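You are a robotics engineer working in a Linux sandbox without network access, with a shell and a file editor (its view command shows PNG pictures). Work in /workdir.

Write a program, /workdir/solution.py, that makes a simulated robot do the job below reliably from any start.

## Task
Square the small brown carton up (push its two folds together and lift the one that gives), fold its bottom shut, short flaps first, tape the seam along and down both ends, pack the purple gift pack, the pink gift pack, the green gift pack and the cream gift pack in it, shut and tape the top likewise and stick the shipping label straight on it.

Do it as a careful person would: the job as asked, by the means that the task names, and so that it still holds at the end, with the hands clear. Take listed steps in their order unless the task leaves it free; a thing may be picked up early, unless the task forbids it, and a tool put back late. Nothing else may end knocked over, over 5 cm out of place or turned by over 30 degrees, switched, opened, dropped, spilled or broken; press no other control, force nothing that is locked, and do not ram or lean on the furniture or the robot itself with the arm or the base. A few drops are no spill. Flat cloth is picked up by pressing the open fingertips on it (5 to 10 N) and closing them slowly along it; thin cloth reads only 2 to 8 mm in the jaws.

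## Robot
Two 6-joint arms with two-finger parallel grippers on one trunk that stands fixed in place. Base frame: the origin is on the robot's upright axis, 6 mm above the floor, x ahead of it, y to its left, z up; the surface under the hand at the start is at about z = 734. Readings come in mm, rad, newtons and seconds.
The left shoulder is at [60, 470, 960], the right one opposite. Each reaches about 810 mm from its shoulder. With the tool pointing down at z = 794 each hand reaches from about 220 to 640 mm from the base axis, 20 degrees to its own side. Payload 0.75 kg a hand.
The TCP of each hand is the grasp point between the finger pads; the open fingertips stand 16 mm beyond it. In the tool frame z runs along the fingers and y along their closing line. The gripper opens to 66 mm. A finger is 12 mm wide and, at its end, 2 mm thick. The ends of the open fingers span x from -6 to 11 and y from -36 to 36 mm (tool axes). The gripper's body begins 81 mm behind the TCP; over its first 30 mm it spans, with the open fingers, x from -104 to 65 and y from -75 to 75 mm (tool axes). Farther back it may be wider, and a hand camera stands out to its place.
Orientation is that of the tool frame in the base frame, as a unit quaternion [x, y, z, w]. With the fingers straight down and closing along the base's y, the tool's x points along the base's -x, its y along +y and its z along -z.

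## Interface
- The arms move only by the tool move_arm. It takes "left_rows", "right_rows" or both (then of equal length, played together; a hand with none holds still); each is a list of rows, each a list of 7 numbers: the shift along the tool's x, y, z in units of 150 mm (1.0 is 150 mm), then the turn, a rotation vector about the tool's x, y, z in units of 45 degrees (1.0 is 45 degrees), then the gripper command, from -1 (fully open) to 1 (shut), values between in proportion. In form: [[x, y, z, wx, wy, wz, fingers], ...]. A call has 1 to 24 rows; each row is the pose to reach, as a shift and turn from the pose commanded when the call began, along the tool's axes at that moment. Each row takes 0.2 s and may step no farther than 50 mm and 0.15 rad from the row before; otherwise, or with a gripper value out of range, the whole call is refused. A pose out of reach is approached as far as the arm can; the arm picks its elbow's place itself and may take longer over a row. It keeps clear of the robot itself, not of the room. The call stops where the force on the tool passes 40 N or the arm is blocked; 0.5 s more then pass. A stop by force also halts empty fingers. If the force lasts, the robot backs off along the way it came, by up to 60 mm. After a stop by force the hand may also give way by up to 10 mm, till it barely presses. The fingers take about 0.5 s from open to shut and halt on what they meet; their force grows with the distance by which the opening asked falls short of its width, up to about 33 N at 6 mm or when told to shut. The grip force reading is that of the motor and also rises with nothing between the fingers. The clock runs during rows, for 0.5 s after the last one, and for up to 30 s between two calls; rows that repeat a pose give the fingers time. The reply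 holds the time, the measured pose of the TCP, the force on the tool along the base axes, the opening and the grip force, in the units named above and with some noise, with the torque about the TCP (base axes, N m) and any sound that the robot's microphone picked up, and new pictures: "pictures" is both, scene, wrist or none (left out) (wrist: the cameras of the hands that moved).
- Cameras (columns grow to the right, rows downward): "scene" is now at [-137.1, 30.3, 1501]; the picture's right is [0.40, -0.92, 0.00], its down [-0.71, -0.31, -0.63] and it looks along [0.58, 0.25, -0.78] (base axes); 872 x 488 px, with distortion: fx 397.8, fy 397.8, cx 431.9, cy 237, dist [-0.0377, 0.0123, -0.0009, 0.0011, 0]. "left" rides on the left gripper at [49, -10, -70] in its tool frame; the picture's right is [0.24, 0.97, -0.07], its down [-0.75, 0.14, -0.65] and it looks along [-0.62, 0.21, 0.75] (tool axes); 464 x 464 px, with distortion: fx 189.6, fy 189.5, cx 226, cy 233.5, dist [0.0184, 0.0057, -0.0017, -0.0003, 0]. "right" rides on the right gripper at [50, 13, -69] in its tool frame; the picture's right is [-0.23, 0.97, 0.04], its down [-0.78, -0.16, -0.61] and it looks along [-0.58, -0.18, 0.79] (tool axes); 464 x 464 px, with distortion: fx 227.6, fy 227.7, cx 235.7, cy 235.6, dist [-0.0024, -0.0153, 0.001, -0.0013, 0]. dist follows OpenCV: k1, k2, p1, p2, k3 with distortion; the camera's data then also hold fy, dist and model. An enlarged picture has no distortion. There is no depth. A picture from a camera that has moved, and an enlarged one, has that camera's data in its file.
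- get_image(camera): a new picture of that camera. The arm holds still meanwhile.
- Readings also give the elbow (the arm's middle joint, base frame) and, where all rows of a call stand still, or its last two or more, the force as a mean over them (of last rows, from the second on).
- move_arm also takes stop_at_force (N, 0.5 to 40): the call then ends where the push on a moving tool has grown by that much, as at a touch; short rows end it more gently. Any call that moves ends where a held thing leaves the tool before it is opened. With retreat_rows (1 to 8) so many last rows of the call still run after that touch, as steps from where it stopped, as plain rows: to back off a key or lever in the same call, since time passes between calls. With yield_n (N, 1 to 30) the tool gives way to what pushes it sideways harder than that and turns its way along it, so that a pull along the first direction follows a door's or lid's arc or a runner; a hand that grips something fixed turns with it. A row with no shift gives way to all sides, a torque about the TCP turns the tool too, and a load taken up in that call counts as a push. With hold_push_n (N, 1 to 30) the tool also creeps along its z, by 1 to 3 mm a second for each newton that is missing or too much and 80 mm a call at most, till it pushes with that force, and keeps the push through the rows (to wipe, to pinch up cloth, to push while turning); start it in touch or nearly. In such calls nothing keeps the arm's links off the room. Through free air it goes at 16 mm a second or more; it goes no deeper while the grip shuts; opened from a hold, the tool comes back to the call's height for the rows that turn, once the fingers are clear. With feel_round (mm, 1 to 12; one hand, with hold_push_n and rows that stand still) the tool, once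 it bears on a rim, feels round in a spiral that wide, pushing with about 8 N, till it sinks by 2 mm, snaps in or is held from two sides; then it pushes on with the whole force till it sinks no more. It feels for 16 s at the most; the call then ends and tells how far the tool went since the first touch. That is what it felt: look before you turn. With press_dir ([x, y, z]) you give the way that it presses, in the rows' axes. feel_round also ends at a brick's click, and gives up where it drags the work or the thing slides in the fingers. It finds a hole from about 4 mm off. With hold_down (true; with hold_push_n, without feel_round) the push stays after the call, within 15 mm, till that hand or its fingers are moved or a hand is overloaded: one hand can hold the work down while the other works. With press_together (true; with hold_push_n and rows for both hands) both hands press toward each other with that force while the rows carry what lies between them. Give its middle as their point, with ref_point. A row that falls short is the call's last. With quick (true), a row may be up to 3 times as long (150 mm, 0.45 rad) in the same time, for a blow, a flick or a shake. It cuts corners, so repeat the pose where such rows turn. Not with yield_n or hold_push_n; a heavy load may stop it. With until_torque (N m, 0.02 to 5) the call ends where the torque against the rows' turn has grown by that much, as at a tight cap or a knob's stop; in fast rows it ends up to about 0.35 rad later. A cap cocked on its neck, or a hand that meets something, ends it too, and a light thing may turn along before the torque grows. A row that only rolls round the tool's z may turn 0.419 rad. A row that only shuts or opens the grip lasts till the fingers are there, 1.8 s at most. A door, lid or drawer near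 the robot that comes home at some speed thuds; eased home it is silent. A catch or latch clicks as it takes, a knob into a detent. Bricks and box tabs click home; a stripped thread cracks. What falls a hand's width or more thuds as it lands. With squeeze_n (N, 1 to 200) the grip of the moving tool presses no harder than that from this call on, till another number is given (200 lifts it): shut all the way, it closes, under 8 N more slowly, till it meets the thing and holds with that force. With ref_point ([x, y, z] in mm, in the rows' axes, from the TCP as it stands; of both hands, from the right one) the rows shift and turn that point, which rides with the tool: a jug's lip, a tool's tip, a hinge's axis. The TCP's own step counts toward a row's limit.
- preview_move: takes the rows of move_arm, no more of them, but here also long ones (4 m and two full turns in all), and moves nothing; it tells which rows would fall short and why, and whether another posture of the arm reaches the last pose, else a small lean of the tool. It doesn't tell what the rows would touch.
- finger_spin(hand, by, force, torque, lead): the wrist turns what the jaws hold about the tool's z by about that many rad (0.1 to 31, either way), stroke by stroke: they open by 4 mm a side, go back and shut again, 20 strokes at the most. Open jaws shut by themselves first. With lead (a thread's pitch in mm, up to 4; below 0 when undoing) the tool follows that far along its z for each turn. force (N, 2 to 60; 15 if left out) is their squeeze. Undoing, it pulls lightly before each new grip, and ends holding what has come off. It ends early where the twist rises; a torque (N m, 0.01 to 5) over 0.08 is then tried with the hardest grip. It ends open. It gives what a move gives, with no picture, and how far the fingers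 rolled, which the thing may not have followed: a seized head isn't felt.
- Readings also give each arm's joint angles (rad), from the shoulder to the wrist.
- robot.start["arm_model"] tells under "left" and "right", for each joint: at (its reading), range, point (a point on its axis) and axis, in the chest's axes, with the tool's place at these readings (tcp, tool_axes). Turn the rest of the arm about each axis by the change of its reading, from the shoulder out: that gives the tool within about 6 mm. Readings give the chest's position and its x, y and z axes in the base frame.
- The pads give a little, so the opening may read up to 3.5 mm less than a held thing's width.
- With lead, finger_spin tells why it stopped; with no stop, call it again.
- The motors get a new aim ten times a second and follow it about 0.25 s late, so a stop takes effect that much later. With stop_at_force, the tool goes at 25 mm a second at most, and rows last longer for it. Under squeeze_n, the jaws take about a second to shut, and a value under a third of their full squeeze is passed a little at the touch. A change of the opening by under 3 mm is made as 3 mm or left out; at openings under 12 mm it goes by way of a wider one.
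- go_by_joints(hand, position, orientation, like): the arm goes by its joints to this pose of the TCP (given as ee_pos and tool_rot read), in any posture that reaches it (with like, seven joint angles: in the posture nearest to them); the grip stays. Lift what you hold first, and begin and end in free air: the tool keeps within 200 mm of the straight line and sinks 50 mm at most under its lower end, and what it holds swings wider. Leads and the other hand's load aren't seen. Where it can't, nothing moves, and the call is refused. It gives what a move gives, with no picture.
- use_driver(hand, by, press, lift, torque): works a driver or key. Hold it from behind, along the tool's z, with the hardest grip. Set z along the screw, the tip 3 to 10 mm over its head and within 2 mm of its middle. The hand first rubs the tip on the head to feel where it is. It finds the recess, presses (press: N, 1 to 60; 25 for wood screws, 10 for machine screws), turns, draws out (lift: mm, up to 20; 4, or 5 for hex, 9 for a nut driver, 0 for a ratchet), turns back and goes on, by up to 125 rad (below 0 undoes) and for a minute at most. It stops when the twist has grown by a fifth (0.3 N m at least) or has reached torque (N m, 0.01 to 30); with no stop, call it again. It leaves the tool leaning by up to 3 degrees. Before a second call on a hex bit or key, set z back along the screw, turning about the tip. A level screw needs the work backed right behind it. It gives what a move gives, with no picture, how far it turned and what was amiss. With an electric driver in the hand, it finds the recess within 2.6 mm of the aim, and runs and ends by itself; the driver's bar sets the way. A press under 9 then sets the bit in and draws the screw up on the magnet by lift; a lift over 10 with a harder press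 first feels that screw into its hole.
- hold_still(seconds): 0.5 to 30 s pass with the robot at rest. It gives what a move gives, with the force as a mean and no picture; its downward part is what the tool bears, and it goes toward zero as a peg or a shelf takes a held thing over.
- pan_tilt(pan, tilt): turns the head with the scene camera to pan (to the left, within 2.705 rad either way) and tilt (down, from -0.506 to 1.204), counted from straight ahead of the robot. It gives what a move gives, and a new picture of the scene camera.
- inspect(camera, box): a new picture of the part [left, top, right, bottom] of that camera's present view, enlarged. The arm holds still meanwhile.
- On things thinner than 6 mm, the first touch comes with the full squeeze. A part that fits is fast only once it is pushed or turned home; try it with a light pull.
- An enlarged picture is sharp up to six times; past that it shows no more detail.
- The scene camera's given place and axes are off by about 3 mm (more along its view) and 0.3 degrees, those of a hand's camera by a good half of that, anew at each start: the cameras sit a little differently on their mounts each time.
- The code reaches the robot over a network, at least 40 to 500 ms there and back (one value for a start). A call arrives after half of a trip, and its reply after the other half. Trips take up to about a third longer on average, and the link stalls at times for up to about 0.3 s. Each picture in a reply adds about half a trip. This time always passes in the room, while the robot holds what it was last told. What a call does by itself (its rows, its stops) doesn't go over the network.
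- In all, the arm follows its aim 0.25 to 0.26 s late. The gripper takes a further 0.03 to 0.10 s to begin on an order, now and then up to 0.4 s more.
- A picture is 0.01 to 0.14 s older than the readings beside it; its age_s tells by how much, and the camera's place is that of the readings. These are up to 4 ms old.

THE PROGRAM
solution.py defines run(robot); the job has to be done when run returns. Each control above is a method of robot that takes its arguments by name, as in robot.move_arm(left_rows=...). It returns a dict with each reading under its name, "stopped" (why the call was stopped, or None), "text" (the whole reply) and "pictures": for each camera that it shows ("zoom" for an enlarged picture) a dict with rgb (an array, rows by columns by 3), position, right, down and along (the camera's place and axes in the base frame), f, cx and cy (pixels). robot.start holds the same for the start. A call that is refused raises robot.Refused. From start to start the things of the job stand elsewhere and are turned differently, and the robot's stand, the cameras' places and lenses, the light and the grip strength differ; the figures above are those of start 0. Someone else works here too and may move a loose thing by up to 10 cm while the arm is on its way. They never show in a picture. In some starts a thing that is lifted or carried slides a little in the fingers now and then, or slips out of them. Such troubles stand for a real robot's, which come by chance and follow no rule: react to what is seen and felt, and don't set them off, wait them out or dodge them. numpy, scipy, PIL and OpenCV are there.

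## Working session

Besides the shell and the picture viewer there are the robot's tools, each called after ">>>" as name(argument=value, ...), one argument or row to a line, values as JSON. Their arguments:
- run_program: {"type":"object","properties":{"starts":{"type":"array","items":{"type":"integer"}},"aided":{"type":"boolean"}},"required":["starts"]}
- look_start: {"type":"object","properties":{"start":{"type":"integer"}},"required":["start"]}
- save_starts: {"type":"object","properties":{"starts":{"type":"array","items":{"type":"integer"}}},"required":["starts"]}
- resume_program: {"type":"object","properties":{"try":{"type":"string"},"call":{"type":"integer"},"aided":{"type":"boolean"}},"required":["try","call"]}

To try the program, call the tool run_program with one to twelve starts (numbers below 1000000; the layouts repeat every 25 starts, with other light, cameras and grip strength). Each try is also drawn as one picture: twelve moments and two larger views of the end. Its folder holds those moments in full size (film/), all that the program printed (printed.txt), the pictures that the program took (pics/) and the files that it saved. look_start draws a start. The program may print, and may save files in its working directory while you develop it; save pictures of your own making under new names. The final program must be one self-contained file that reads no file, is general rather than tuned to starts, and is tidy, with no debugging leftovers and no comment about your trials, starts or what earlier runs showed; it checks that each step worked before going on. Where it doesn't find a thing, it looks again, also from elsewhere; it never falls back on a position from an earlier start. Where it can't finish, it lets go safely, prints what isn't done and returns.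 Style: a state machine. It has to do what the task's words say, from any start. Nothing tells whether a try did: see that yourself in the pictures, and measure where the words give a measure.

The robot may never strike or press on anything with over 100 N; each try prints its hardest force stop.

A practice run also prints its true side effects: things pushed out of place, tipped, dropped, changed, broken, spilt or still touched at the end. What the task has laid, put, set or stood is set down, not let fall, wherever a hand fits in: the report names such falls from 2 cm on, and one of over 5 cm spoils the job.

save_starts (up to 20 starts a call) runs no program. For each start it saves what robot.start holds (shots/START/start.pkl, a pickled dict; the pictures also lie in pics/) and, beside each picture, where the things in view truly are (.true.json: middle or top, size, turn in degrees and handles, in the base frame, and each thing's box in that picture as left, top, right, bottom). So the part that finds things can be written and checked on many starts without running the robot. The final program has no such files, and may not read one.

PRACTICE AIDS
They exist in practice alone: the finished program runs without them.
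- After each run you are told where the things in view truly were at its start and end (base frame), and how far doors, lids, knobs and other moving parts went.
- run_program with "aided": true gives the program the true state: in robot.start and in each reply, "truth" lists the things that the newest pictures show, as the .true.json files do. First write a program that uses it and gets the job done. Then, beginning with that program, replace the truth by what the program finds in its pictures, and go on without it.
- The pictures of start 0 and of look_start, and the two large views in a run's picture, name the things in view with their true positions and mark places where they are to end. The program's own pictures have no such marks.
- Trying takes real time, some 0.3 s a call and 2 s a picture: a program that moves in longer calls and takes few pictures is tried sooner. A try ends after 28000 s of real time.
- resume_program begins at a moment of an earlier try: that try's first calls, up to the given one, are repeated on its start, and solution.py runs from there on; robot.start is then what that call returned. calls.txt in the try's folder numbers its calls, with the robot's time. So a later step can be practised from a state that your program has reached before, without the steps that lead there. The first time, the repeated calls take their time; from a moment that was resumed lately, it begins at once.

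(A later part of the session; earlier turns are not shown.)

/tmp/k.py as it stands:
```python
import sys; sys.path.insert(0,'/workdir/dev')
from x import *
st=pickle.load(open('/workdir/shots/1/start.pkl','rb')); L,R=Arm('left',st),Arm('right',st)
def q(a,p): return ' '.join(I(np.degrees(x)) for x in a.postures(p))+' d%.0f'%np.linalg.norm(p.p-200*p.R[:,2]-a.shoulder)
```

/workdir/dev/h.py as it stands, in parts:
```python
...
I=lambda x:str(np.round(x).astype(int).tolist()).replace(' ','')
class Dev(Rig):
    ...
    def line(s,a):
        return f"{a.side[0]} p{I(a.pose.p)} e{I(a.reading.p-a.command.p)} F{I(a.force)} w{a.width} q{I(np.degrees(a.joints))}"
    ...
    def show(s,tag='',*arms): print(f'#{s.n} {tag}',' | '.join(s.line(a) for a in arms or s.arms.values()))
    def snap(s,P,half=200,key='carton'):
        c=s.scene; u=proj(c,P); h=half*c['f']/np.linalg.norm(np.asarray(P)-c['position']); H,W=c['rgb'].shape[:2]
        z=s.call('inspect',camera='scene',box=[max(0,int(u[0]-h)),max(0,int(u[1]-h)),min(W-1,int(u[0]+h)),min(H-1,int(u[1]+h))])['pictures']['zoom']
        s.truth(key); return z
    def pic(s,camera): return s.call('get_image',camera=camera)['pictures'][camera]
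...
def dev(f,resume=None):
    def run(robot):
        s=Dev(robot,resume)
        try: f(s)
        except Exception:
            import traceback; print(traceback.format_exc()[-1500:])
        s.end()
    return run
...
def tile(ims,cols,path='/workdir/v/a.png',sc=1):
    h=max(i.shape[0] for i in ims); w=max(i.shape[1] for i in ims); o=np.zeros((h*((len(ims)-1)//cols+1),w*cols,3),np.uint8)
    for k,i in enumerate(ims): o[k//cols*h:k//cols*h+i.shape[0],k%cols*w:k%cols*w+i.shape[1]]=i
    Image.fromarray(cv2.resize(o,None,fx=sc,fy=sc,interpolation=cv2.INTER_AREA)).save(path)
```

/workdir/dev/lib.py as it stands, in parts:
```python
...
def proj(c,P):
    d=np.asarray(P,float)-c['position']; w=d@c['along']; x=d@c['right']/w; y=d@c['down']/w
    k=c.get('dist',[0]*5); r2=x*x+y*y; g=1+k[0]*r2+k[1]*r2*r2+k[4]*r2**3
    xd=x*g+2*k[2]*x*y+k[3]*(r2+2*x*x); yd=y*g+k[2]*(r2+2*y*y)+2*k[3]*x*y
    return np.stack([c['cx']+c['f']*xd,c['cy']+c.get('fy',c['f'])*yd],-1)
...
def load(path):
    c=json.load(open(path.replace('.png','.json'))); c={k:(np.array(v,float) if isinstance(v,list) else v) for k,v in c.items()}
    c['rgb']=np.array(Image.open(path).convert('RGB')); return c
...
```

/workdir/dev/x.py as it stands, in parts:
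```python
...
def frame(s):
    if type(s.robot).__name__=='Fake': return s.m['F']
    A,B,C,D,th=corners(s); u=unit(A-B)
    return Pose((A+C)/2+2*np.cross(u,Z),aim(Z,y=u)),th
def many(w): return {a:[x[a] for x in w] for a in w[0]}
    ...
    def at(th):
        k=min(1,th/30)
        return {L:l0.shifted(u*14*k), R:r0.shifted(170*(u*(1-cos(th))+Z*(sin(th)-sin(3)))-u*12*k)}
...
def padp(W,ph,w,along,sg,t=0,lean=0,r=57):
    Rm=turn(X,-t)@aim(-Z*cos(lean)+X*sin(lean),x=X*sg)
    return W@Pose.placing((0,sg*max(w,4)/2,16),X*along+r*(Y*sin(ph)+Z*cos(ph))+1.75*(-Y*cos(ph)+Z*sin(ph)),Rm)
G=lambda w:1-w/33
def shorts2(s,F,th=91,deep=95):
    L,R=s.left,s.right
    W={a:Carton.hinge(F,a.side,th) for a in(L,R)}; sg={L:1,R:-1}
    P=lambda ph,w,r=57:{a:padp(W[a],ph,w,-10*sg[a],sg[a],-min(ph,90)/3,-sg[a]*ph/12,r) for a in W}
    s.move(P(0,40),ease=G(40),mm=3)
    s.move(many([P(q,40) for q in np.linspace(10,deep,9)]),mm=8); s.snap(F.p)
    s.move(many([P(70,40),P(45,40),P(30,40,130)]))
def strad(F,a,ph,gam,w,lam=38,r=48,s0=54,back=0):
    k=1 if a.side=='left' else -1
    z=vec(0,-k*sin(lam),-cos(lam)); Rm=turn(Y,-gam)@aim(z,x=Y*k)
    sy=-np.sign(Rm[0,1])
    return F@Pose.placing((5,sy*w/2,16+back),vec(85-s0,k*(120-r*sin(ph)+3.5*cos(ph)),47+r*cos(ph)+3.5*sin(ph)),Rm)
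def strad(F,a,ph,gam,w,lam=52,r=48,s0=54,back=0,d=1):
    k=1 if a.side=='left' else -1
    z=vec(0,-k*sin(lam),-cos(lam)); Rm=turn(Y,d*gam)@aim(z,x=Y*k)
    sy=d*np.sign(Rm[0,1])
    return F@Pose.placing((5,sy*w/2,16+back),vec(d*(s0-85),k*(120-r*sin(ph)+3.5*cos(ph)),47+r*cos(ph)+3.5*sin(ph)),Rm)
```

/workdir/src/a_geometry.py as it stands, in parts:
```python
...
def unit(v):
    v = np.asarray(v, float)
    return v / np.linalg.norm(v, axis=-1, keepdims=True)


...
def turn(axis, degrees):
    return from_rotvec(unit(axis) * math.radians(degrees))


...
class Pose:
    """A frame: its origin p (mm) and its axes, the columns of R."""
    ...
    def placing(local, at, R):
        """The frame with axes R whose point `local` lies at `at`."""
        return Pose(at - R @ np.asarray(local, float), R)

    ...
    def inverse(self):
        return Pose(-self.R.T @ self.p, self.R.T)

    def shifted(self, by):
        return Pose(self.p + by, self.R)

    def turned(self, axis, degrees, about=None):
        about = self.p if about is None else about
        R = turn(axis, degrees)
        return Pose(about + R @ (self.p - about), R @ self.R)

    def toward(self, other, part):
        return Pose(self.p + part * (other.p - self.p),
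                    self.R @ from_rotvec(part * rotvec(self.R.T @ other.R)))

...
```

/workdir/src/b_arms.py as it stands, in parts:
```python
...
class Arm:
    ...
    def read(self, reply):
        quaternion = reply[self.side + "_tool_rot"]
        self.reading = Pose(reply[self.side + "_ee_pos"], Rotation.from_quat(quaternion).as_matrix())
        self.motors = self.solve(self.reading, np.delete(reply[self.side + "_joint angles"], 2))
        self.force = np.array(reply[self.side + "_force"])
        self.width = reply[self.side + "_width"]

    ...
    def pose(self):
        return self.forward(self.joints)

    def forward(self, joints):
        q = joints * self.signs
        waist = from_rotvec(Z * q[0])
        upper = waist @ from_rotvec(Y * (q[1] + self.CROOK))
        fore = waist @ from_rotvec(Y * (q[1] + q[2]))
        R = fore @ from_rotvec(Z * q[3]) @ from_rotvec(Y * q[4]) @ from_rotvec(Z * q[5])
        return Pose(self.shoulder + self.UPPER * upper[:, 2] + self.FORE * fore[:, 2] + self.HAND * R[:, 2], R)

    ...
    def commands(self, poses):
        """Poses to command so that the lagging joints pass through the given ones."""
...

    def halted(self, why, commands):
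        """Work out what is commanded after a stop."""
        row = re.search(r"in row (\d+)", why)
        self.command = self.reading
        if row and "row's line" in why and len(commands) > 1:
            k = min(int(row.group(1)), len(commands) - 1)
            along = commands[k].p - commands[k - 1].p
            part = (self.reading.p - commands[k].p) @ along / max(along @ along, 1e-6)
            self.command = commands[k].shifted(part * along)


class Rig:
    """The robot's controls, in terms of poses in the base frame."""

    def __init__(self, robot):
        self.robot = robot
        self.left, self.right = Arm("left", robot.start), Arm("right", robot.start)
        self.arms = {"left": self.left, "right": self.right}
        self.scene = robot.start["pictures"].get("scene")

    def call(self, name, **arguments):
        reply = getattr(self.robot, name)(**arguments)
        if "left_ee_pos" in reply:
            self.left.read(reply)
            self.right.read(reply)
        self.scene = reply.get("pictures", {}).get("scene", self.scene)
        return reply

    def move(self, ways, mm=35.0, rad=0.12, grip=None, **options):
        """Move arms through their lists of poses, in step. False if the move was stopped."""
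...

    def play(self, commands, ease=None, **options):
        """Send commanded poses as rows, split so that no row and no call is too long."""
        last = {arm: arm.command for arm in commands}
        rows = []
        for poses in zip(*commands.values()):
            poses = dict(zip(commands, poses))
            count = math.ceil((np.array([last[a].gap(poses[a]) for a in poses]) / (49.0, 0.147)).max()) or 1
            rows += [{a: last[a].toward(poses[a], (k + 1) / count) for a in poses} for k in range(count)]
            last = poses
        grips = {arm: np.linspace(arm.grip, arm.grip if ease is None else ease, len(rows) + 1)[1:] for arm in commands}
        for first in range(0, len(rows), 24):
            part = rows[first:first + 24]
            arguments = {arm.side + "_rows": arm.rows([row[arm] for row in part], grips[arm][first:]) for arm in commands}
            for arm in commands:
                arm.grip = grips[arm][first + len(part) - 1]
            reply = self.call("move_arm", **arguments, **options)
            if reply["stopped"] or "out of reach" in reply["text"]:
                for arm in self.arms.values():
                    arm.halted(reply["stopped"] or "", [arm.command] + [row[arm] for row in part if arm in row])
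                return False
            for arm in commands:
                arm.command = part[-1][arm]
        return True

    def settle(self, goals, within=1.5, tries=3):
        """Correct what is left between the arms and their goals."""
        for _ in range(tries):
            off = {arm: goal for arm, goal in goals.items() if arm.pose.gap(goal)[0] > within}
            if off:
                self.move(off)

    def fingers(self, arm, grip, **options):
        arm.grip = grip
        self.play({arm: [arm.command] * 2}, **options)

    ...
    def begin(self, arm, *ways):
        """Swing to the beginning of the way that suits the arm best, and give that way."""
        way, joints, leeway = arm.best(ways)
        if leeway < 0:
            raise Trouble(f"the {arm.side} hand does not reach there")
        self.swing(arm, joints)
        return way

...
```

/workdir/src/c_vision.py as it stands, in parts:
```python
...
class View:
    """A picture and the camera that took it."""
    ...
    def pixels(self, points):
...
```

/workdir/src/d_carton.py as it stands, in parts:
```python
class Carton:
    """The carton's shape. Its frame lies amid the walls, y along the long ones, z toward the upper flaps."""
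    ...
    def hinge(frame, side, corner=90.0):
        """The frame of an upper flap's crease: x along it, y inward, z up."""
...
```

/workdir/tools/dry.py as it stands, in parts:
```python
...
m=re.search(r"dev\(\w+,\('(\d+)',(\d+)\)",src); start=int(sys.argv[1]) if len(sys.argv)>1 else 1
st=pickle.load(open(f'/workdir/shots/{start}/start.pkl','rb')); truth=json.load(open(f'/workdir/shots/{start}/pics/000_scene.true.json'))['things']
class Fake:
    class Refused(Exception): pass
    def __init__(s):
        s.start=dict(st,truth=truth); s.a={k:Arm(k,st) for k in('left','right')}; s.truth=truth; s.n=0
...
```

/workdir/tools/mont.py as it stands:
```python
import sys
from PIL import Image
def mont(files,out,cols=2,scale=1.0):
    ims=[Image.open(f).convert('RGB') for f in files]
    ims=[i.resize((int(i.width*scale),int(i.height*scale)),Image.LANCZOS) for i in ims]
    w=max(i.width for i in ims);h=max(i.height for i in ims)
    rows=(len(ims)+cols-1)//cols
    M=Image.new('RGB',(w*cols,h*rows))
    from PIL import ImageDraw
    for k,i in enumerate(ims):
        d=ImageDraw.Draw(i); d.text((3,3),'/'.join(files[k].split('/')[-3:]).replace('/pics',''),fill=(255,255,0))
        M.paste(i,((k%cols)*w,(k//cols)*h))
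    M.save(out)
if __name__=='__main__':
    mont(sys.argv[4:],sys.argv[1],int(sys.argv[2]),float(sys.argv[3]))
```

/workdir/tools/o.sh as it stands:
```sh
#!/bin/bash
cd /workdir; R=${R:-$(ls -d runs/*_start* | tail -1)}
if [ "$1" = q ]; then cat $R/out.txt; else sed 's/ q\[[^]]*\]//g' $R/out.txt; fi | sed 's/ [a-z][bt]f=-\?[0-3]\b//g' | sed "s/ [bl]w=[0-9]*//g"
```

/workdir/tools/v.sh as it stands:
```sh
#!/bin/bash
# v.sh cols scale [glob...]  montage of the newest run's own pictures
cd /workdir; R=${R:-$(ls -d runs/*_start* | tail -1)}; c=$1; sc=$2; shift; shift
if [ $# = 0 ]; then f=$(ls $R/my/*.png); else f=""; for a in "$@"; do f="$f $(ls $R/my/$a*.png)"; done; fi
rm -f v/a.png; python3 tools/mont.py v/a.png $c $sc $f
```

View /workdir/v/a.png

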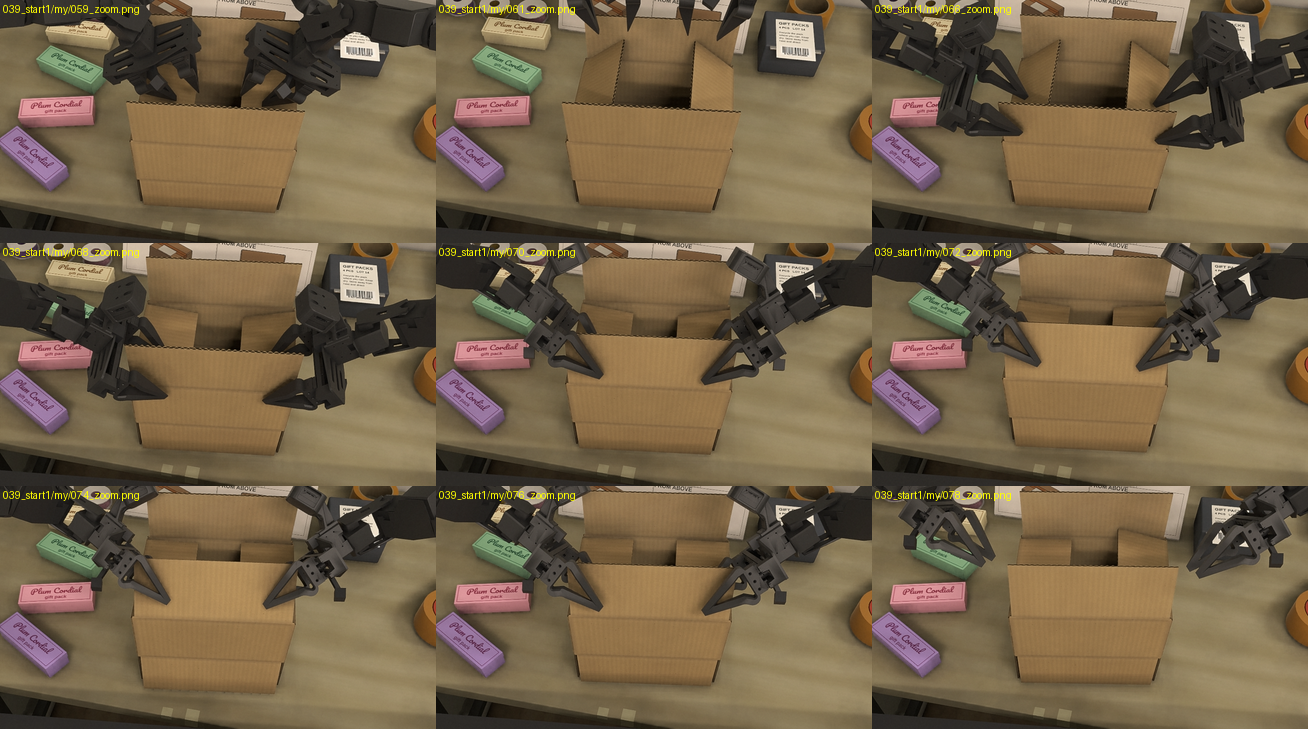

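```bash
cd /workdir
cat > solution.py <<'E'
import sys; sys.path.insert(0,'/workdir/dev')
from x import *
def f(s):
    L,R=s.left,s.right; c=s.scene; P=vec(330,-130,1010); d=unit(P-c['position']); up=unit(np.cross(d,Y)); lf=np.cross(up,d)
    s.move({a:a.pose.shifted(Z*100) for a in(L,R)},grip=OPEN); s.move({L:L.pose.shifted(Y*200),R:R.pose.shifted(-Y*200)})
    for Rm in (aim(lf,x=-up),aim(lf,x=d),aim(lf,x=up)):
        s.begin(R,[Pose(P+Z*60,Rm)]); s.snap(R.pose@(0,0,-90),170)
run=dev(f,('037',56))
E
python3 tools/dry.py
```

```text
dry ok
```

>>> resume_program(
  try="037_start1",
  call=56,
)

```text
start 1: the program ran to its end; ended at 94 s after 8 calls; force stops 0; side effects: none; picture: runs/040_start1/film.png
truly, at the start (base frame, mm): small brown carton middle [378.0, 60.0, 737.0], turned -99.0 degrees; purple gift pack middle [364.0, 347.0, 752.0], turned -127.0 degrees; small brown carton inside top [334.0, 67.0, 824.0], turned -99.0 degrees; pink gift pack middle [479.0, 327.0, 752.0], turned -82.0 degrees; green gift pack middle [597.0, 325.0, 752.0], turned -115.0 degrees; cream gift pack middle [710.0, 328.0, 752.0], turned -96.0 degrees; shipping label middle [672.0, -265.0, 811.0], turned -93.0 degrees; small brown carton back wall middle [352.0, -108.0, 747.0], turned to 178.0 degrees (shut 90.0, open 0.0); small brown carton back bottom flap middle [260.0, -94.0, 747.0], turned to 0.0 degrees (shut 90.0, open 0.0); small brown carton back top flap middle [445.0, -122.0, 747.0], turned to 0.0 degrees (shut 90.0, open 0.0); small brown carton left wall middle [383.0, 95.0, 744.0], turned to 2.0 degrees (shut 90.0, open 0.0); small brown carton front bottom flap middle [285.0, 74.0, 737.0], turned to 0.0 degrees (shut 90.0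, open 0.0); small brown carton front top flap middle [471.0, 46.0, 737.0], turned to 0.0 degrees (shut 90.0, open 0.0); small brown carton left bottom flap middle [294.0, 108.0, 744.0], turned to 0.0 degrees (shut 90.0, open 0.0); small brown carton left top flap middle [472.0, 81.0, 744.0], turned to 0.0 degrees (shut 90.0, open 0.0); red tape gun middle [443.0, -438.0, 765.0], turned 4.0 degrees
truly, at the end (base frame, mm): small brown carton middle [290.0, 16.0, 872.0], turned -88.0 degrees; purple gift pack middle [364.0, 347.0, 752.0], turned -127.0 degrees; small brown carton inside top [377.0, 19.0, 917.0], turned -88.0 degrees; pink gift pack middle [479.0, 327.0, 752.0], turned -82.0 degrees; green gift pack middle [597.0, 325.0, 752.0], turned -115.0 degrees; cream gift pack middle [710.0, 328.0, 752.0], turned -96.0 degrees; shipping label middle [672.0, -265.0, 811.0], turned -93.0 degrees; small brown carton right bottom flap middle [380.0, -107.0, 962.0], turned to -0.5 degrees (shut 90.0, open 0.0); small brown carton front bottom flap middle [290.0, 16.0, 966.0], turned to 0.1 degrees (shut 90.0, open 0.0); small brown carton right wall middle [380.0, -107.0, 872.0], turned to 87.6 degrees (shut 90.0, open 0.0); small brown carton back bottom flap middle [464.0, 14.0, 966.0], turned to -0.5 degrees (shut 90.0, open 0.0); small brown carton left bottom flap middle [374.0, 137.0, 962.0], turned to 0.3 degrees (shut 90.0, open 0.0); small brown carton back wall middle [464.0, 14.0, 872.0], turned to 92.4 degrees (shut 90.0, open 0.0); small brown carton left wall middle [374.0, 137.0, 872.0], turned to 87.6 degrees (shut 90.0, open 0.0); small brown carton right top flap middle [380.0, -107.0, 782.0], turned to 0.1 degrees (shut 90.0, open 0.0); small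 brown carton front top flap middle [290.0, 16.0, 778.0], turned to 0.2 degrees (shut 90.0, open 0.0)
truly, parts that move: small brown carton back wall turns from 90 (shut) to 0 (open) degrees: 178 at the start, 88.2 to 178 on the way, 92.4 at the end; small brown carton back bottom flap turns from 90 (shut) to 0 (open) degrees: 0 at the start, -0.5 to 0 on the way, -0.5 at the end; small brown carton back top flap turns from 90 (shut) to 0 (open) degrees: 0 at the start, 0 to 0 on the way, 0 at the end; small brown carton left wall turns from 90 (shut) to 0 (open) degrees: 2 at the start, 2 to 91.8 on the way, 87.6 at the end; small brown carton front bottom flap turns from 90 (shut) to 0 (open) degrees: 0 at the start, 0 to 0.1 on the way, 0.1 at the end; small brown carton front top flap turns from 90 (shut) to 0 (open) degrees: 0 at the start, 0 to 0.2 on the way, 0.2 at the end; small brown carton left bottom flap turns from 90 (shut) to 0 (open) degrees: 0 at the start, 0 to 0.3 on the way, 0.3 at the end; small brown carton left top flap turns from 90 (shut) to 0 (open) degrees: 0 at the start, 0 to 0 on the way, -0 at the end
```

```bash
cd /workdir && cat > /tmp/a.py <<'E'
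exec(open('/tmp/k.py').read())
ims=[]
for k,f in enumerate(sorted(glob.glob('/workdir/runs/040*/my/*.json'))):
    c=json.load(open(f)); c['rgb']=np.array(Image.open(f[:-4]+'png')); v=View(c); R.zero=np.zeros(6); P=R.forward(np.array(c['arms']['right']['q']))
    a,b=np.meshgrid(np.arange(-230,30,.5),np.arange(-150,110,.5))
    pts=np.stack([b,0*a,a],-1) if k!=1 else np.stack([0*a,b,a],-1)
    im=v.at(v.pixels(P@pts),c['rgb']); im=(255*(im/255.)**.55).astype(np.uint8).copy()
    for z in range(-220,30,20): cv2.line(im,(2*(z+230),0),(2*(z+230),520),(0,255,0) if z%100==0 else (90,160,255),1); cv2.putText(im,str(z),(2*(z+230),10),0,.33,(255,255,0))
    for z in range(-140,110,20): cv2.line(im,(0,2*(z+150)),(520,2*(z+150)),(0,255,0) if z%100==0 else (90,160,255),1); cv2.putText(im,str(z),(0,2*(z+150)),0,.33,(255,255,0))
    ims.append(im)
tile(ims,3)
E
python3 /tmp/a.py
```

```text
(no output)
```

View /workdir/v/a.png

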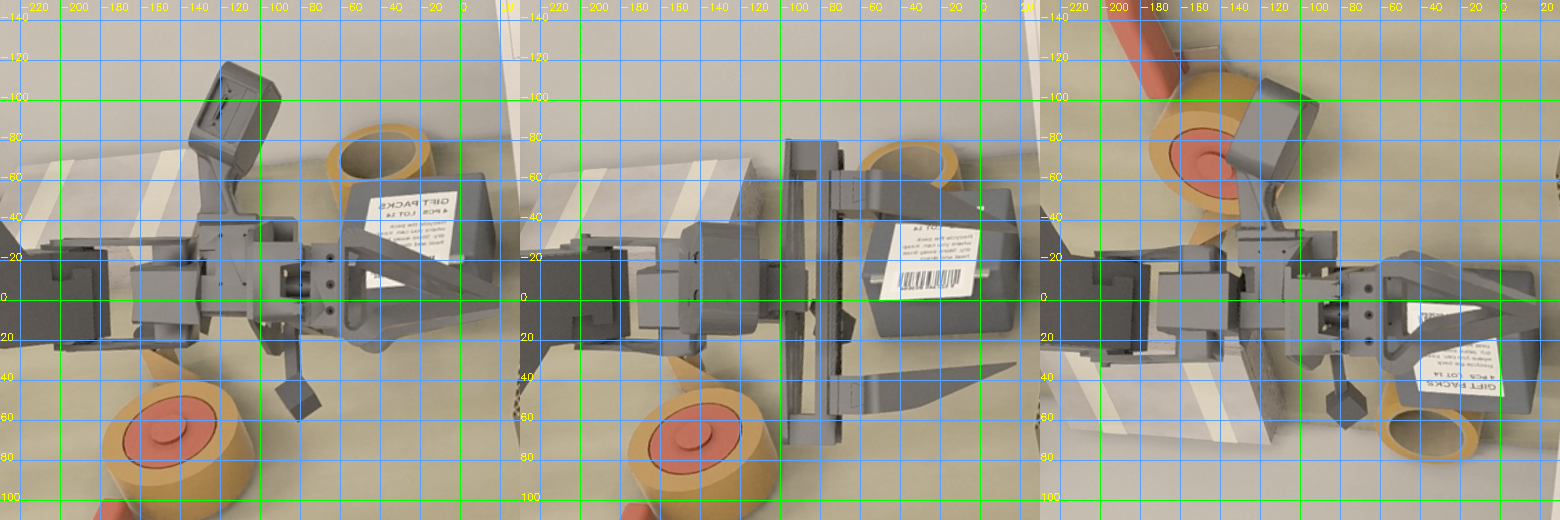

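```bash
cd /workdir
python3 - <<'E'
p='/workdir/src/b_arms.py'; t=open(p).read()
a=t.index('    def play(self'); b=t.index('    def settle(self')
t=t[:a]+'''    def play(self, commands, ease=None, carrying=False, **options):
        """Send commanded poses as rows, split so that no row and no call is too long."""
        last = {arm: arm.command for arm in commands}
        rows = []
        for poses in zip(*commands.values()):
            poses = dict(zip(commands, poses))
            count = math.ceil((np.array([last[a].gap(poses[a]) for a in poses]) / (45.0, 0.14)).max()) or 1
            rows += [{a: last[a].toward(poses[a], (k + 1) / count) for a in poses} for k in range(count)]
            last = poses
        while rows:
            part, arguments = rows[:24], {}
            for arm in commands:
                grips = np.linspace(arm.grip, arm.grip if ease is None else ease, len(rows) + 1)[1:25]
                arguments[arm.side + "_rows"] = arm.rows([row[arm] for row in part], grips)
                arm.grip = grips[-1]
            reply = self.call("move_arm", **arguments, **options)
            why = reply["stopped"] or ""
            if why or "out of reach" in reply["text"]:
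                done = int(next(iter(re.findall(r"in row (\\d+)", why)), len(part)))
                for arm in self.arms.values():
                    arm.halted("row's line" in why, [arm.command] + [row[arm] for row in part[:done] if arm in row])
                if carrying or "left the tool" not in why:
                    return False
                rest = rows[done:] or rows[-1:]
                return self.play({arm: [row[arm] for row in rest] for arm in commands}, ease, **options)
            for arm in commands:
                arm.command = part[-1][arm]
            rows = rows[24:]
        return True

'''+t[b:]
a=t.index('    def halted(self'); b=t.index('class Rig:')
t=t[:a]+'''    def halted(self, on_line, commands):
        """Work out what is commanded after a stop."""
        self.command = self.reading
        if on_line and len(commands) > 1:
            along = commands[-1].p - commands[-2].p
            part = (self.reading.p - commands[-1].p) @ along / max(along @ along, 1e-6)
            self.command = commands[-1].shifted(part * along)


'''+t[b:]
open(p,'w').write(t)
E
cat >> dev/x.py <<'E'
def trap(s):
    L,R=s.left,s.right; F,th=frame(s); M=F.p
    P=lambda *x,**k:{a:strad(F,a,*x,s0=56,**k) for a in(L,R)}
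    s.move({L:L.pose.shifted(Y*80),R:R.pose.shifted(-Y*80)},grip=OPEN)
    for a in(L,R): s.begin(a,[P(30,0,66,back=90)[a],P(96,0,66)[a],P(96,55,30)[a]])
    s.move(P(35,0,66),mm=15)
    s.move(many([P(p,0,66) for p in(50,65,80,97)]),mm=6)
    s.move(many([P(97,g,66,52+g/8) for g in(15,30,45,56)]),mm=6,rad=.06); s.show(); s.snap(M)
    s.move(P(97,56,30,59),ease=G(30),mm=2,rad=.06); s.show(); s.snap(M)
    s.move(P(88,50,66,59),ease=OPEN,mm=5,rad=.06)
    s.move({a:[p.shifted(Y*k*60+Z*15),p.shifted(Y*k*110+Z*60)] for (a,p),k in zip(P(88,50,66,59).items(),(1,-1))},mm=15); s.snap(M)
def quarter(s,M):
    L,R=s.left,s.right; F,th=frame(s); F1=Pose(M,turn(Z,90))
    def grip(F,r,k): return padp(Carton.hinge(F,'back',th),0,0,30,k,0,-30,r)
    ways=[[grip(F,130,k),grip(F,50,k),grip(F.toward(F1,.5),52,k),grip(F1,50,k),grip(F1,130,k)] for k in(1,-1)]
    s.move({L:L.pose.shifted(Z*90),R:R.pose.shifted(-Y*60)}); w=s.begin(L,*ways); s.move({L:w[1]},grip=G(40),mm=15); s.fingers(L,SHUT); s.show('',L); assert 1<L.width<5
    s.move({L:w[2:4]},mm=12,rad=.08); s.snap(M); s.fingers(L,G(40)); s.move({L:w[4]}); s.snap(M); s.m['F']=F1,th
def upright(F):
    """the same carton frame, turned so that its y is nearest to the robot's -x"""
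    return F if F.R[0,1]<0 else F.turned(Z,180)
def lpush(F,a,ph,r,along,lean,yaw=0,cam=1):
    k=1 if a.side=='left' else -1
    Rm=turn(Z,yaw)@aim(vec(-k*sin(lean),0,-cos(lean)),x=-Z*cam)
    return F@Pose.placing((4*cam,0,16),vec(k*(85-r*sin(ph)+3.5*cos(ph)),along,50.5+r*cos(ph)+3.5*sin(ph)),Rm)
E
cat > solution.py <<'E'
import sys; sys.path.insert(0,'/workdir/dev')
from x import *
def f(s):
    L,R=s.left,s.right; M=vec(380,10,872); F=Pose(M)
    shorts2(s,F); s.snap(M); trap(s); M=vec(430,20,872); quarter(s,M)
    F,th=frame(s)
    PL=lambda ph,r=62,lean=None:lpush(F,L,ph,r,30,lean or 55,0,-1)
    PR=lambda ph,r=58:lpush(F,R,ph,r,30,50)
    s.move({L:L.pose.shifted(Y*100)},grip=OPEN)
    s.begin(L,[PL(0).shifted(Y*70+Z*40),PL(0),PL(90)]); s.begin(R,[PR(0).shifted(-Y*70+Z*30),PR(0),PR(90)])
    s.move({L:PL(-8),R:PR(10)},mm=15); s.snap(M)
    s.move({L:[PL(2),PL(6),PL(12)],R:[PR(25),PR(40),PR(55)]},mm=6); s.show(); s.snap(M)
    s.move({L:[PL(25),PL(40),PL(55),PL(70),PL(82)],R:[PR(65),PR(75),PR(85),PR(92),PR(94)]},mm=6); s.show(); s.snap(M)
    s.move({L:[PL(84,80,60),PL(86,100,65),PL(93,100,65)],R:[PR(94)]*3},mm=6); s.show(); s.snap(M)
    s.move({R:R.pose.shifted(Z*60-Y*120)}); s.snap(M)
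run=dev(f,('037',56))
E
python3 tools/dry.py
```

```text
dry ok
```

>>> resume_program(
  try="037_start1",
  call=56,
  aided=true,
)

```text
start 1: the program ran to its end; ended at 153 s after 39 calls; force stops 0; side effects: order carton front bottom is still touched; order carton back bottom is still touched; picture: runs/041_start1/film.png
truly, at the start (base frame, mm): small brown carton middle [378.0, 60.0, 737.0], turned -99.0 degrees; purple gift pack middle [364.0, 347.0, 752.0], turned -127.0 degrees; small brown carton inside top [334.0, 67.0, 824.0], turned -99.0 degrees; pink gift pack middle [479.0, 327.0, 752.0], turned -82.0 degrees; green gift pack middle [597.0, 325.0, 752.0], turned -115.0 degrees; cream gift pack middle [710.0, 328.0, 752.0], turned -96.0 degrees; shipping label middle [672.0, -265.0, 811.0], turned -93.0 degrees; small brown carton back wall middle [352.0, -108.0, 747.0], turned to 178.0 degrees (shut 90.0, open 0.0); small brown carton back bottom flap middle [260.0, -94.0, 747.0], turned to 0.0 degrees (shut 90.0, open 0.0); small brown carton back top flap middle [445.0, -122.0, 747.0], turned to 0.0 degrees (shut 90.0, open 0.0); small brown carton left wall middle [383.0, 95.0, 744.0], turned to 2.0 degrees (shut 90.0, open 0.0); small brown carton front bottom flap middle [285.0, 74.0, 737.0], turned to 0.0 degrees (shut 90.0, open 0.0); small brown carton front top flap middle [471.0, 46.0, 737.0], turned to 0.0 degrees (shut 90.0, open 0.0); small brown carton left bottom flap middle [294.0, 108.0, 744.0], turned to 0.0 degrees (shut 90.0, open 0.0); small brown carton left top flap middle [472.0, 81.0, 744.0], turned to 0.0 degrees (shut 90.0, open 0.0); red tape gun middle [443.0, -438.0, 765.0], turned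 4.0 degrees
truly, at the end (base frame, mm): small brown carton middle [431.0, -59.0, 872.0], turned 1.0 degrees; purple gift pack middle [364.0, 347.0, 752.0], turned -127.0 degrees; small brown carton inside top [429.0, 28.0, 917.0], turned 1.0 degrees; pink gift pack middle [479.0, 327.0, 752.0], turned -82.0 degrees; green gift pack middle [597.0, 325.0, 752.0], turned -115.0 degrees; cream gift pack middle [710.0, 328.0, 752.0], turned -96.0 degrees; shipping label middle [672.0, -265.0, 811.0], turned -93.0 degrees; small brown carton left bottom flap middle [349.0, 27.0, 919.0], turned to 89.8 degrees (shut 90.0, open 0.0); small brown carton front bottom flap middle [430.0, -16.0, 922.0], turned to 90.1 degrees (shut 90.0, open 0.0); small brown carton back bottom flap middle [424.0, 71.0, 924.0], turned to 88.7 degrees (shut 90.0, open 0.0); small brown carton left wall middle [305.0, 25.0, 872.0], turned to 91.2 degrees (shut 90.0, open 0.0); small brown carton right bottom flap middle [506.0, 29.0, 919.0], turned to 89.8 degrees (shut 90.0, open 0.0); small brown carton back wall middle [423.0, 115.0, 872.0], turned to 88.8 degrees (shut 90.0, open 0.0); small brown carton left top flap middle [305.0, 25.0, 782.0], turned to -0.0 degrees (shut 90.0, open 0.0); small brown carton front top flap middle [431.0, -54.0, 778.0], turned to 5.9 degrees (shut 90.0, open 0.0); small brown carton back top flap middle [423.0, 115.0, 778.0], turned to 0.0 degrees (shut 90.0, open 0.0)
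truly, parts that move: small brown carton back wall turns from 90 (shut) to 0 (open) degrees: 178 at the start, 88.2 to 178 on the way, 88.8 at the end; small brown carton back bottom flap turns from 90 (shut) to 0 (open) degrees: 0 at the start, -1.3 to 88.8 on the way, 88.7 at the end; small brown carton back top flap turns from 90 (shut) to 0 (open) degrees: 0 at the start, -2.1 to 10.1 on the way, 0 at the end; small brown carton left wall turns from 90 (shut) to 0 (open) degrees: 2 at the start, 2 to 91.8 on the way, 91.2 at the end; small brown carton front bottom flap turns from 90 (shut) to 0 (open) degrees: 0 at the start, -0.9 to 90.3 on the way, 90.1 at the end; small brown carton front top flap turns from 90 (shut) to 0 (open) degrees: 0 at the start, -6.7 to 7.4 on the way, 5.9 at the end; small brown carton left bottom flap turns from 90 (shut) to 0 (open) degrees: 0 at the start, 0 to 98.1 on the way, 89.8 at the end; small brown carton left top flap turns from 90 (shut) to 0 (open) degrees: 0 at the start, 0 to 0 on the way, -0 at the end
```

```bash
cd /workdir && tools/o.sh && tools/v.sh 4 0.42
```

```text
#59 TRUTH [ [292,12,872] yaw -89.0 tilt 90] lbf=98 rbf=101 rw=88
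#61 TRUTH [ [291,12,872] yaw -89.0 tilt 90] lbf=51 rbf=52 rw=88
#67  l p[346,92,964] e[3,0,14] F[-2,3,17] w64.0 | r p[346,-74,964] e[0,0,15] F[-7,-8,18] w64.8
#68 TRUTH [ [296,14,872] yaw -89.0 tilt 90] fbf=27 lbf=88 rbf=80 rw=88
#69  l p[355,93,950] e[4,0,20] F[-3,6,22] w30.0 | r p[358,-72,949] e[2,1,19] F[-4,-9,26] w28.1
#70 TRUTH [ [300,14,872] yaw -88.0 tilt 90] fbf=51 lbf=89 rbf=86 rw=88
#73 TRUTH [ [289,-15,872] yaw -85.0 tilt 90] fbf=24 lbf=83 rbf=85 rw=90
#77  l p[457,38,970] e[0,0,-23] F[6,-6,2] w2.6
#79 TRUTH [ [428,-64,873] yaw 0.0 tilt 88] fbf=22 lbf=83 rbf=84 rw=90
#82 TRUTH [ [429,-61,872] yaw 1.0 tilt 90] fbf=22 lbf=83 rbf=84 rw=90
#87 TRUTH [ [429,-61,872] yaw 1.0 tilt 90] fbf=22 lbf=83 rbf=84 rw=90
#88  l p[405,122,994] e[6,14,-1] F[-4,20,7] w65.9 | r p[405,-32,978] e[5,-12,8] F[-10,-25,14] w65.9
#89 TRUTH [ [431,-39,872] yaw 1.0 tilt 90] bbf=24 btf=10 fbf=28 ftf=-7 lbf=84 rbf=85 rw=90
#90  l p[402,61,945] e[6,2,4] F[3,1,7] w65.9 | r p[394,-4,940] e[2,3,15] F[2,2,14] w65.9
#91 TRUTH [ [431,-59,872] yaw 1.0 tilt 90] bbf=79 fbf=90 ftf=6 lbf=90 rbf=90 rw=91
#92  l p[395,22,929] e[2,0,5] F[1,-2,8] w65.9 | r p[398,-11,940] e[1,4,18] F[-3,0,17] w65.9
#93 TRUTH [ [431,-61,872] yaw 1.0 tilt 90] bbf=89 fbf=90 ftf=7 lbf=90 rbf=90 rw=91
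#95 TRUTH [ [431,-59,872] yaw 1.0 tilt 90] bbf=89 fbf=90 ftf=6 lbf=90 rbf=90 rw=91
```

View /workdir/v/a.png

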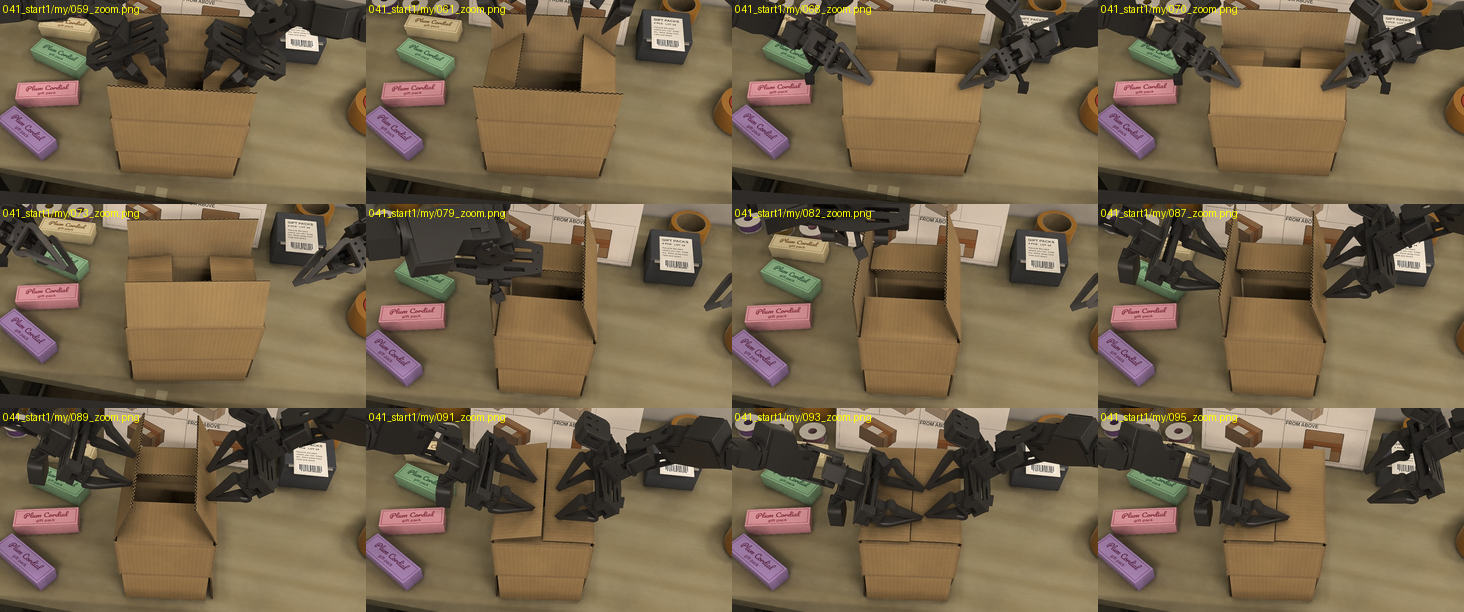

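```bash
cd /workdir
cat >> dev/x.py <<'E'
HG=Pose.placing((0,0,16),(-30,-20,-8),aim(-Z*cos(20)+X*sin(20),y=Y))
ROLLER=vec(142,-49,0)
def gunat(p,al,yaw=0):
    """gun frame with the roller's centre at p, handle raised by al"""
    return Pose.placing(ROLLER,p,turn(Z,yaw)@aim(-Y,x=X*cos(al)-Z*sin(al)))
def takegun(s,p):
    R=s.right; s.call('get_image',camera='scene'); t=s.T['red tape gun']; K=Pose(t['centre'],turn(Z,t['yaw'])); s.m['gun']=K
    g=K@HG; up=Pose(vec(430,-300,960),np.eye(3))@HG
    w=s.begin(R,[g.shifted(Z*110),g,g.shifted(Z*100),up,gunat(p,60)@HG]); s.move({R:g},grip=G(50),mm=15); s.settle({R:g}); s.fingers(R,SHUT); s.show('',R)
    s.move({R:w[2:]},mm=20,rad=.08,carrying=True); s.show('',R)
E
cat > solution.py <<'E'
import sys; sys.path.insert(0,'/workdir/dev')
from x import *
def f(s):
    L,R=s.left,s.right
    p=vec(560,-130,960); takegun(s,p); s.snap(p+Z*100,200,'gun'); s.snap(p,70,'gun'); s.pic('right'); s.pic('left')
    K=R.pose@HG.inverse(); print(I(K.p),I(K@ROLLER),[t for t in s.new if 'gun' in t['name'] or 'tape' in t['name']])
    c=s.pic('left'); u=proj(c,p+Z*30); s.call('inspect',camera='left',box=[int(v) for v in np.clip([u[0]-70,u[1]-70,u[0]+70,u[1]+70],0,463)])
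run=dev(f,('041',95))
E
python3 tools/dry.py
```

```text
dry ok
```

>>> resume_program(
  try="041_start1",
  call=95,
  aided=true,
)

```text
start 1: the program ran to its end; ended at 174 s after 14 calls; force stops 0; side effects: order carton front bottom is still touched; order gun is still touched; order carton back bottom is still touched; picture: runs/042_start1/film.png
truly, at the start (base frame, mm): small brown carton middle [378.0, 60.0, 737.0], turned -99.0 degrees; purple gift pack middle [364.0, 347.0, 752.0], turned -127.0 degrees; small brown carton inside top [334.0, 67.0, 824.0], turned -99.0 degrees; pink gift pack middle [479.0, 327.0, 752.0], turned -82.0 degrees; green gift pack middle [597.0, 325.0, 752.0], turned -115.0 degrees; cream gift pack middle [710.0, 328.0, 752.0], turned -96.0 degrees; shipping label middle [672.0, -265.0, 811.0], turned -93.0 degrees; small brown carton back wall middle [352.0, -108.0, 747.0], turned to 178.0 degrees (shut 90.0, open 0.0); small brown carton back bottom flap middle [260.0, -94.0, 747.0], turned to 0.0 degrees (shut 90.0, open 0.0); small brown carton back top flap middle [445.0, -122.0, 747.0], turned to 0.0 degrees (shut 90.0, open 0.0); small brown carton left wall middle [383.0, 95.0, 744.0], turned to 2.0 degrees (shut 90.0, open 0.0); small brown carton front bottom flap middle [285.0, 74.0, 737.0], turned to 0.0 degrees (shut 90.0, open 0.0); small brown carton front top flap middle [471.0, 46.0, 737.0], turned to 0.0 degrees (shut 90.0, open 0.0); small brown carton left bottom flap middle [294.0, 108.0, 744.0], turned to 0.0 degrees (shut 90.0, open 0.0); small brown carton left top flap middle [472.0, 81.0, 744.0], turned to 0.0 degrees (shut 90.0, open 0.0); red tape gun middle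 [443.0, -438.0, 765.0], turned 4.0 degrees
truly, at the end (base frame, mm): small brown carton middle [431.0, -59.0, 872.0], turned 1.0 degrees; purple gift pack middle [364.0, 347.0, 752.0], turned -127.0 degrees; small brown carton inside top [429.0, 28.0, 917.0], turned 1.0 degrees; pink gift pack middle [479.0, 327.0, 752.0], turned -82.0 degrees; green gift pack middle [597.0, 325.0, 752.0], turned -115.0 degrees; cream gift pack middle [710.0, 328.0, 752.0], turned -96.0 degrees; shipping label middle [672.0, -265.0, 811.0], turned -93.0 degrees; small brown carton left bottom flap middle [349.0, 27.0, 919.0], turned to 89.7 degrees (shut 90.0, open 0.0); small brown carton front bottom flap middle [430.0, -16.0, 922.0], turned to 90.0 degrees (shut 90.0, open 0.0); small brown carton back bottom flap middle [424.0, 71.0, 924.0], turned to 88.6 degrees (shut 90.0, open 0.0); red tape gun middle [534.0, -125.0, 1089.0], turned -3.0 degrees; small brown carton left wall middle [305.0, 25.0, 872.0], turned to 91.2 degrees (shut 90.0, open 0.0); small brown carton back wall middle [423.0, 115.0, 872.0], turned to 88.8 degrees (shut 90.0, open 0.0); small brown carton right wall middle [549.0, 31.0, 872.0], turned to 91.2 degrees (shut 90.0, open 0.0); small brown carton left top flap middle [305.0, 25.0, 782.0], turned to -0.0 degrees (shut 90.0, open 0.0); small brown carton front top flap middle [431.0, -54.0, 778.0], turned to 5.9 degrees (shut 90.0, open 0.0)
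truly, parts that move: small brown carton back wall turns from 90 (shut) to 0 (open) degrees: 178 at the start, 88.2 to 178 on the way, 88.8 at the end; small brown carton back bottom flap turns from 90 (shut) to 0 (open) degrees: 0 at the start, -1.3 to 88.8 on the way, 88.6 at the end; small brown carton back top flap turns from 90 (shut) to 0 (open) degrees: 0 at the start, -2.1 to 10.1 on the way, -2 at the end; small brown carton left wall turns from 90 (shut) to 0 (open) degrees: 2 at the start, 2 to 91.8 on the way, 91.2 at the end; small brown carton front bottom flap turns from 90 (shut) to 0 (open) degrees: 0 at the start, -0.9 to 90.3 on the way, 90 at the end; small brown carton front top flap turns from 90 (shut) to 0 (open) degrees: 0 at the start, -6.7 to 7.4 on the way, 5.9 at the end; small brown carton left bottom flap turns from 90 (shut) to 0 (open) degrees: 0 at the start, 0 to 98.1 on the way, 89.7 at the end; small brown carton left top flap turns from 90 (shut) to 0 (open) degrees: 0 at the start, 0 to 0 on the way, -0 at the end
```

```bash
cd /workdir && tools/o.sh && tools/v.sh 3 0.7
```

```text
#101  r p[408,-460,772] e[-10,0,-13] F[-1,0,0] w21.8
#103  r p[501,-136,1111] e[1,-2,-15] F[-5,-3,-5] w21.8
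#104 TRUTH [red tape gun [534,-125,1089] yaw -3.0 tilt 89]
#105 TRUTH [red tape gun [534,-125,1089] yaw -3.0 tilt 89]
[535,-130,1089] [557,-133,940] [{'name': 'red tape gun', 'centre': [534.0, -125.0, 1089.0], 'size': [307.0, 125.0, 58.0], 'yaw': -3.0, 'tilt': 89, 'foot_top_z': [923.0, 1254.0], 'handles': [[475.0, -123.0, 1163.0]]}]
Traceback (most recent call last):
  File "/workdir/dev/h.py", line 55, in run
    try: f(s)
         ~^^^
  File "solution.py", line 7, in f
    c=s.pic('left'); u=proj(c,p+Z*30); s.call('inspect',camera='left',box=[int(v) for v in np.clip([u[0]-70,u[1]-70,u[0]+70,u[1]+70],0,463)])
                                       ~~~~~~^^^^^^^^^^^^^^^^^^^^^^^^^^^^^^^^^^^^^^^^^^^^^^^^^^^^^^^^^^^^^^^^^^^^^^^^^^^^^^^^^^^^^^^^^^^^^^^^
  File "/workdir/dev/h.py", line 25, in call
    s.save(); r=Rig.call(s,name,**k); s.n+=1
                ~~~~~~~~^^^^^^^^^^^^
  File "/workdir/src/b_arms.py", line 121, in call
    reply = getattr(self.robot, name)(**arguments)
Refused: the box must be [left, top, right, bottom]
```

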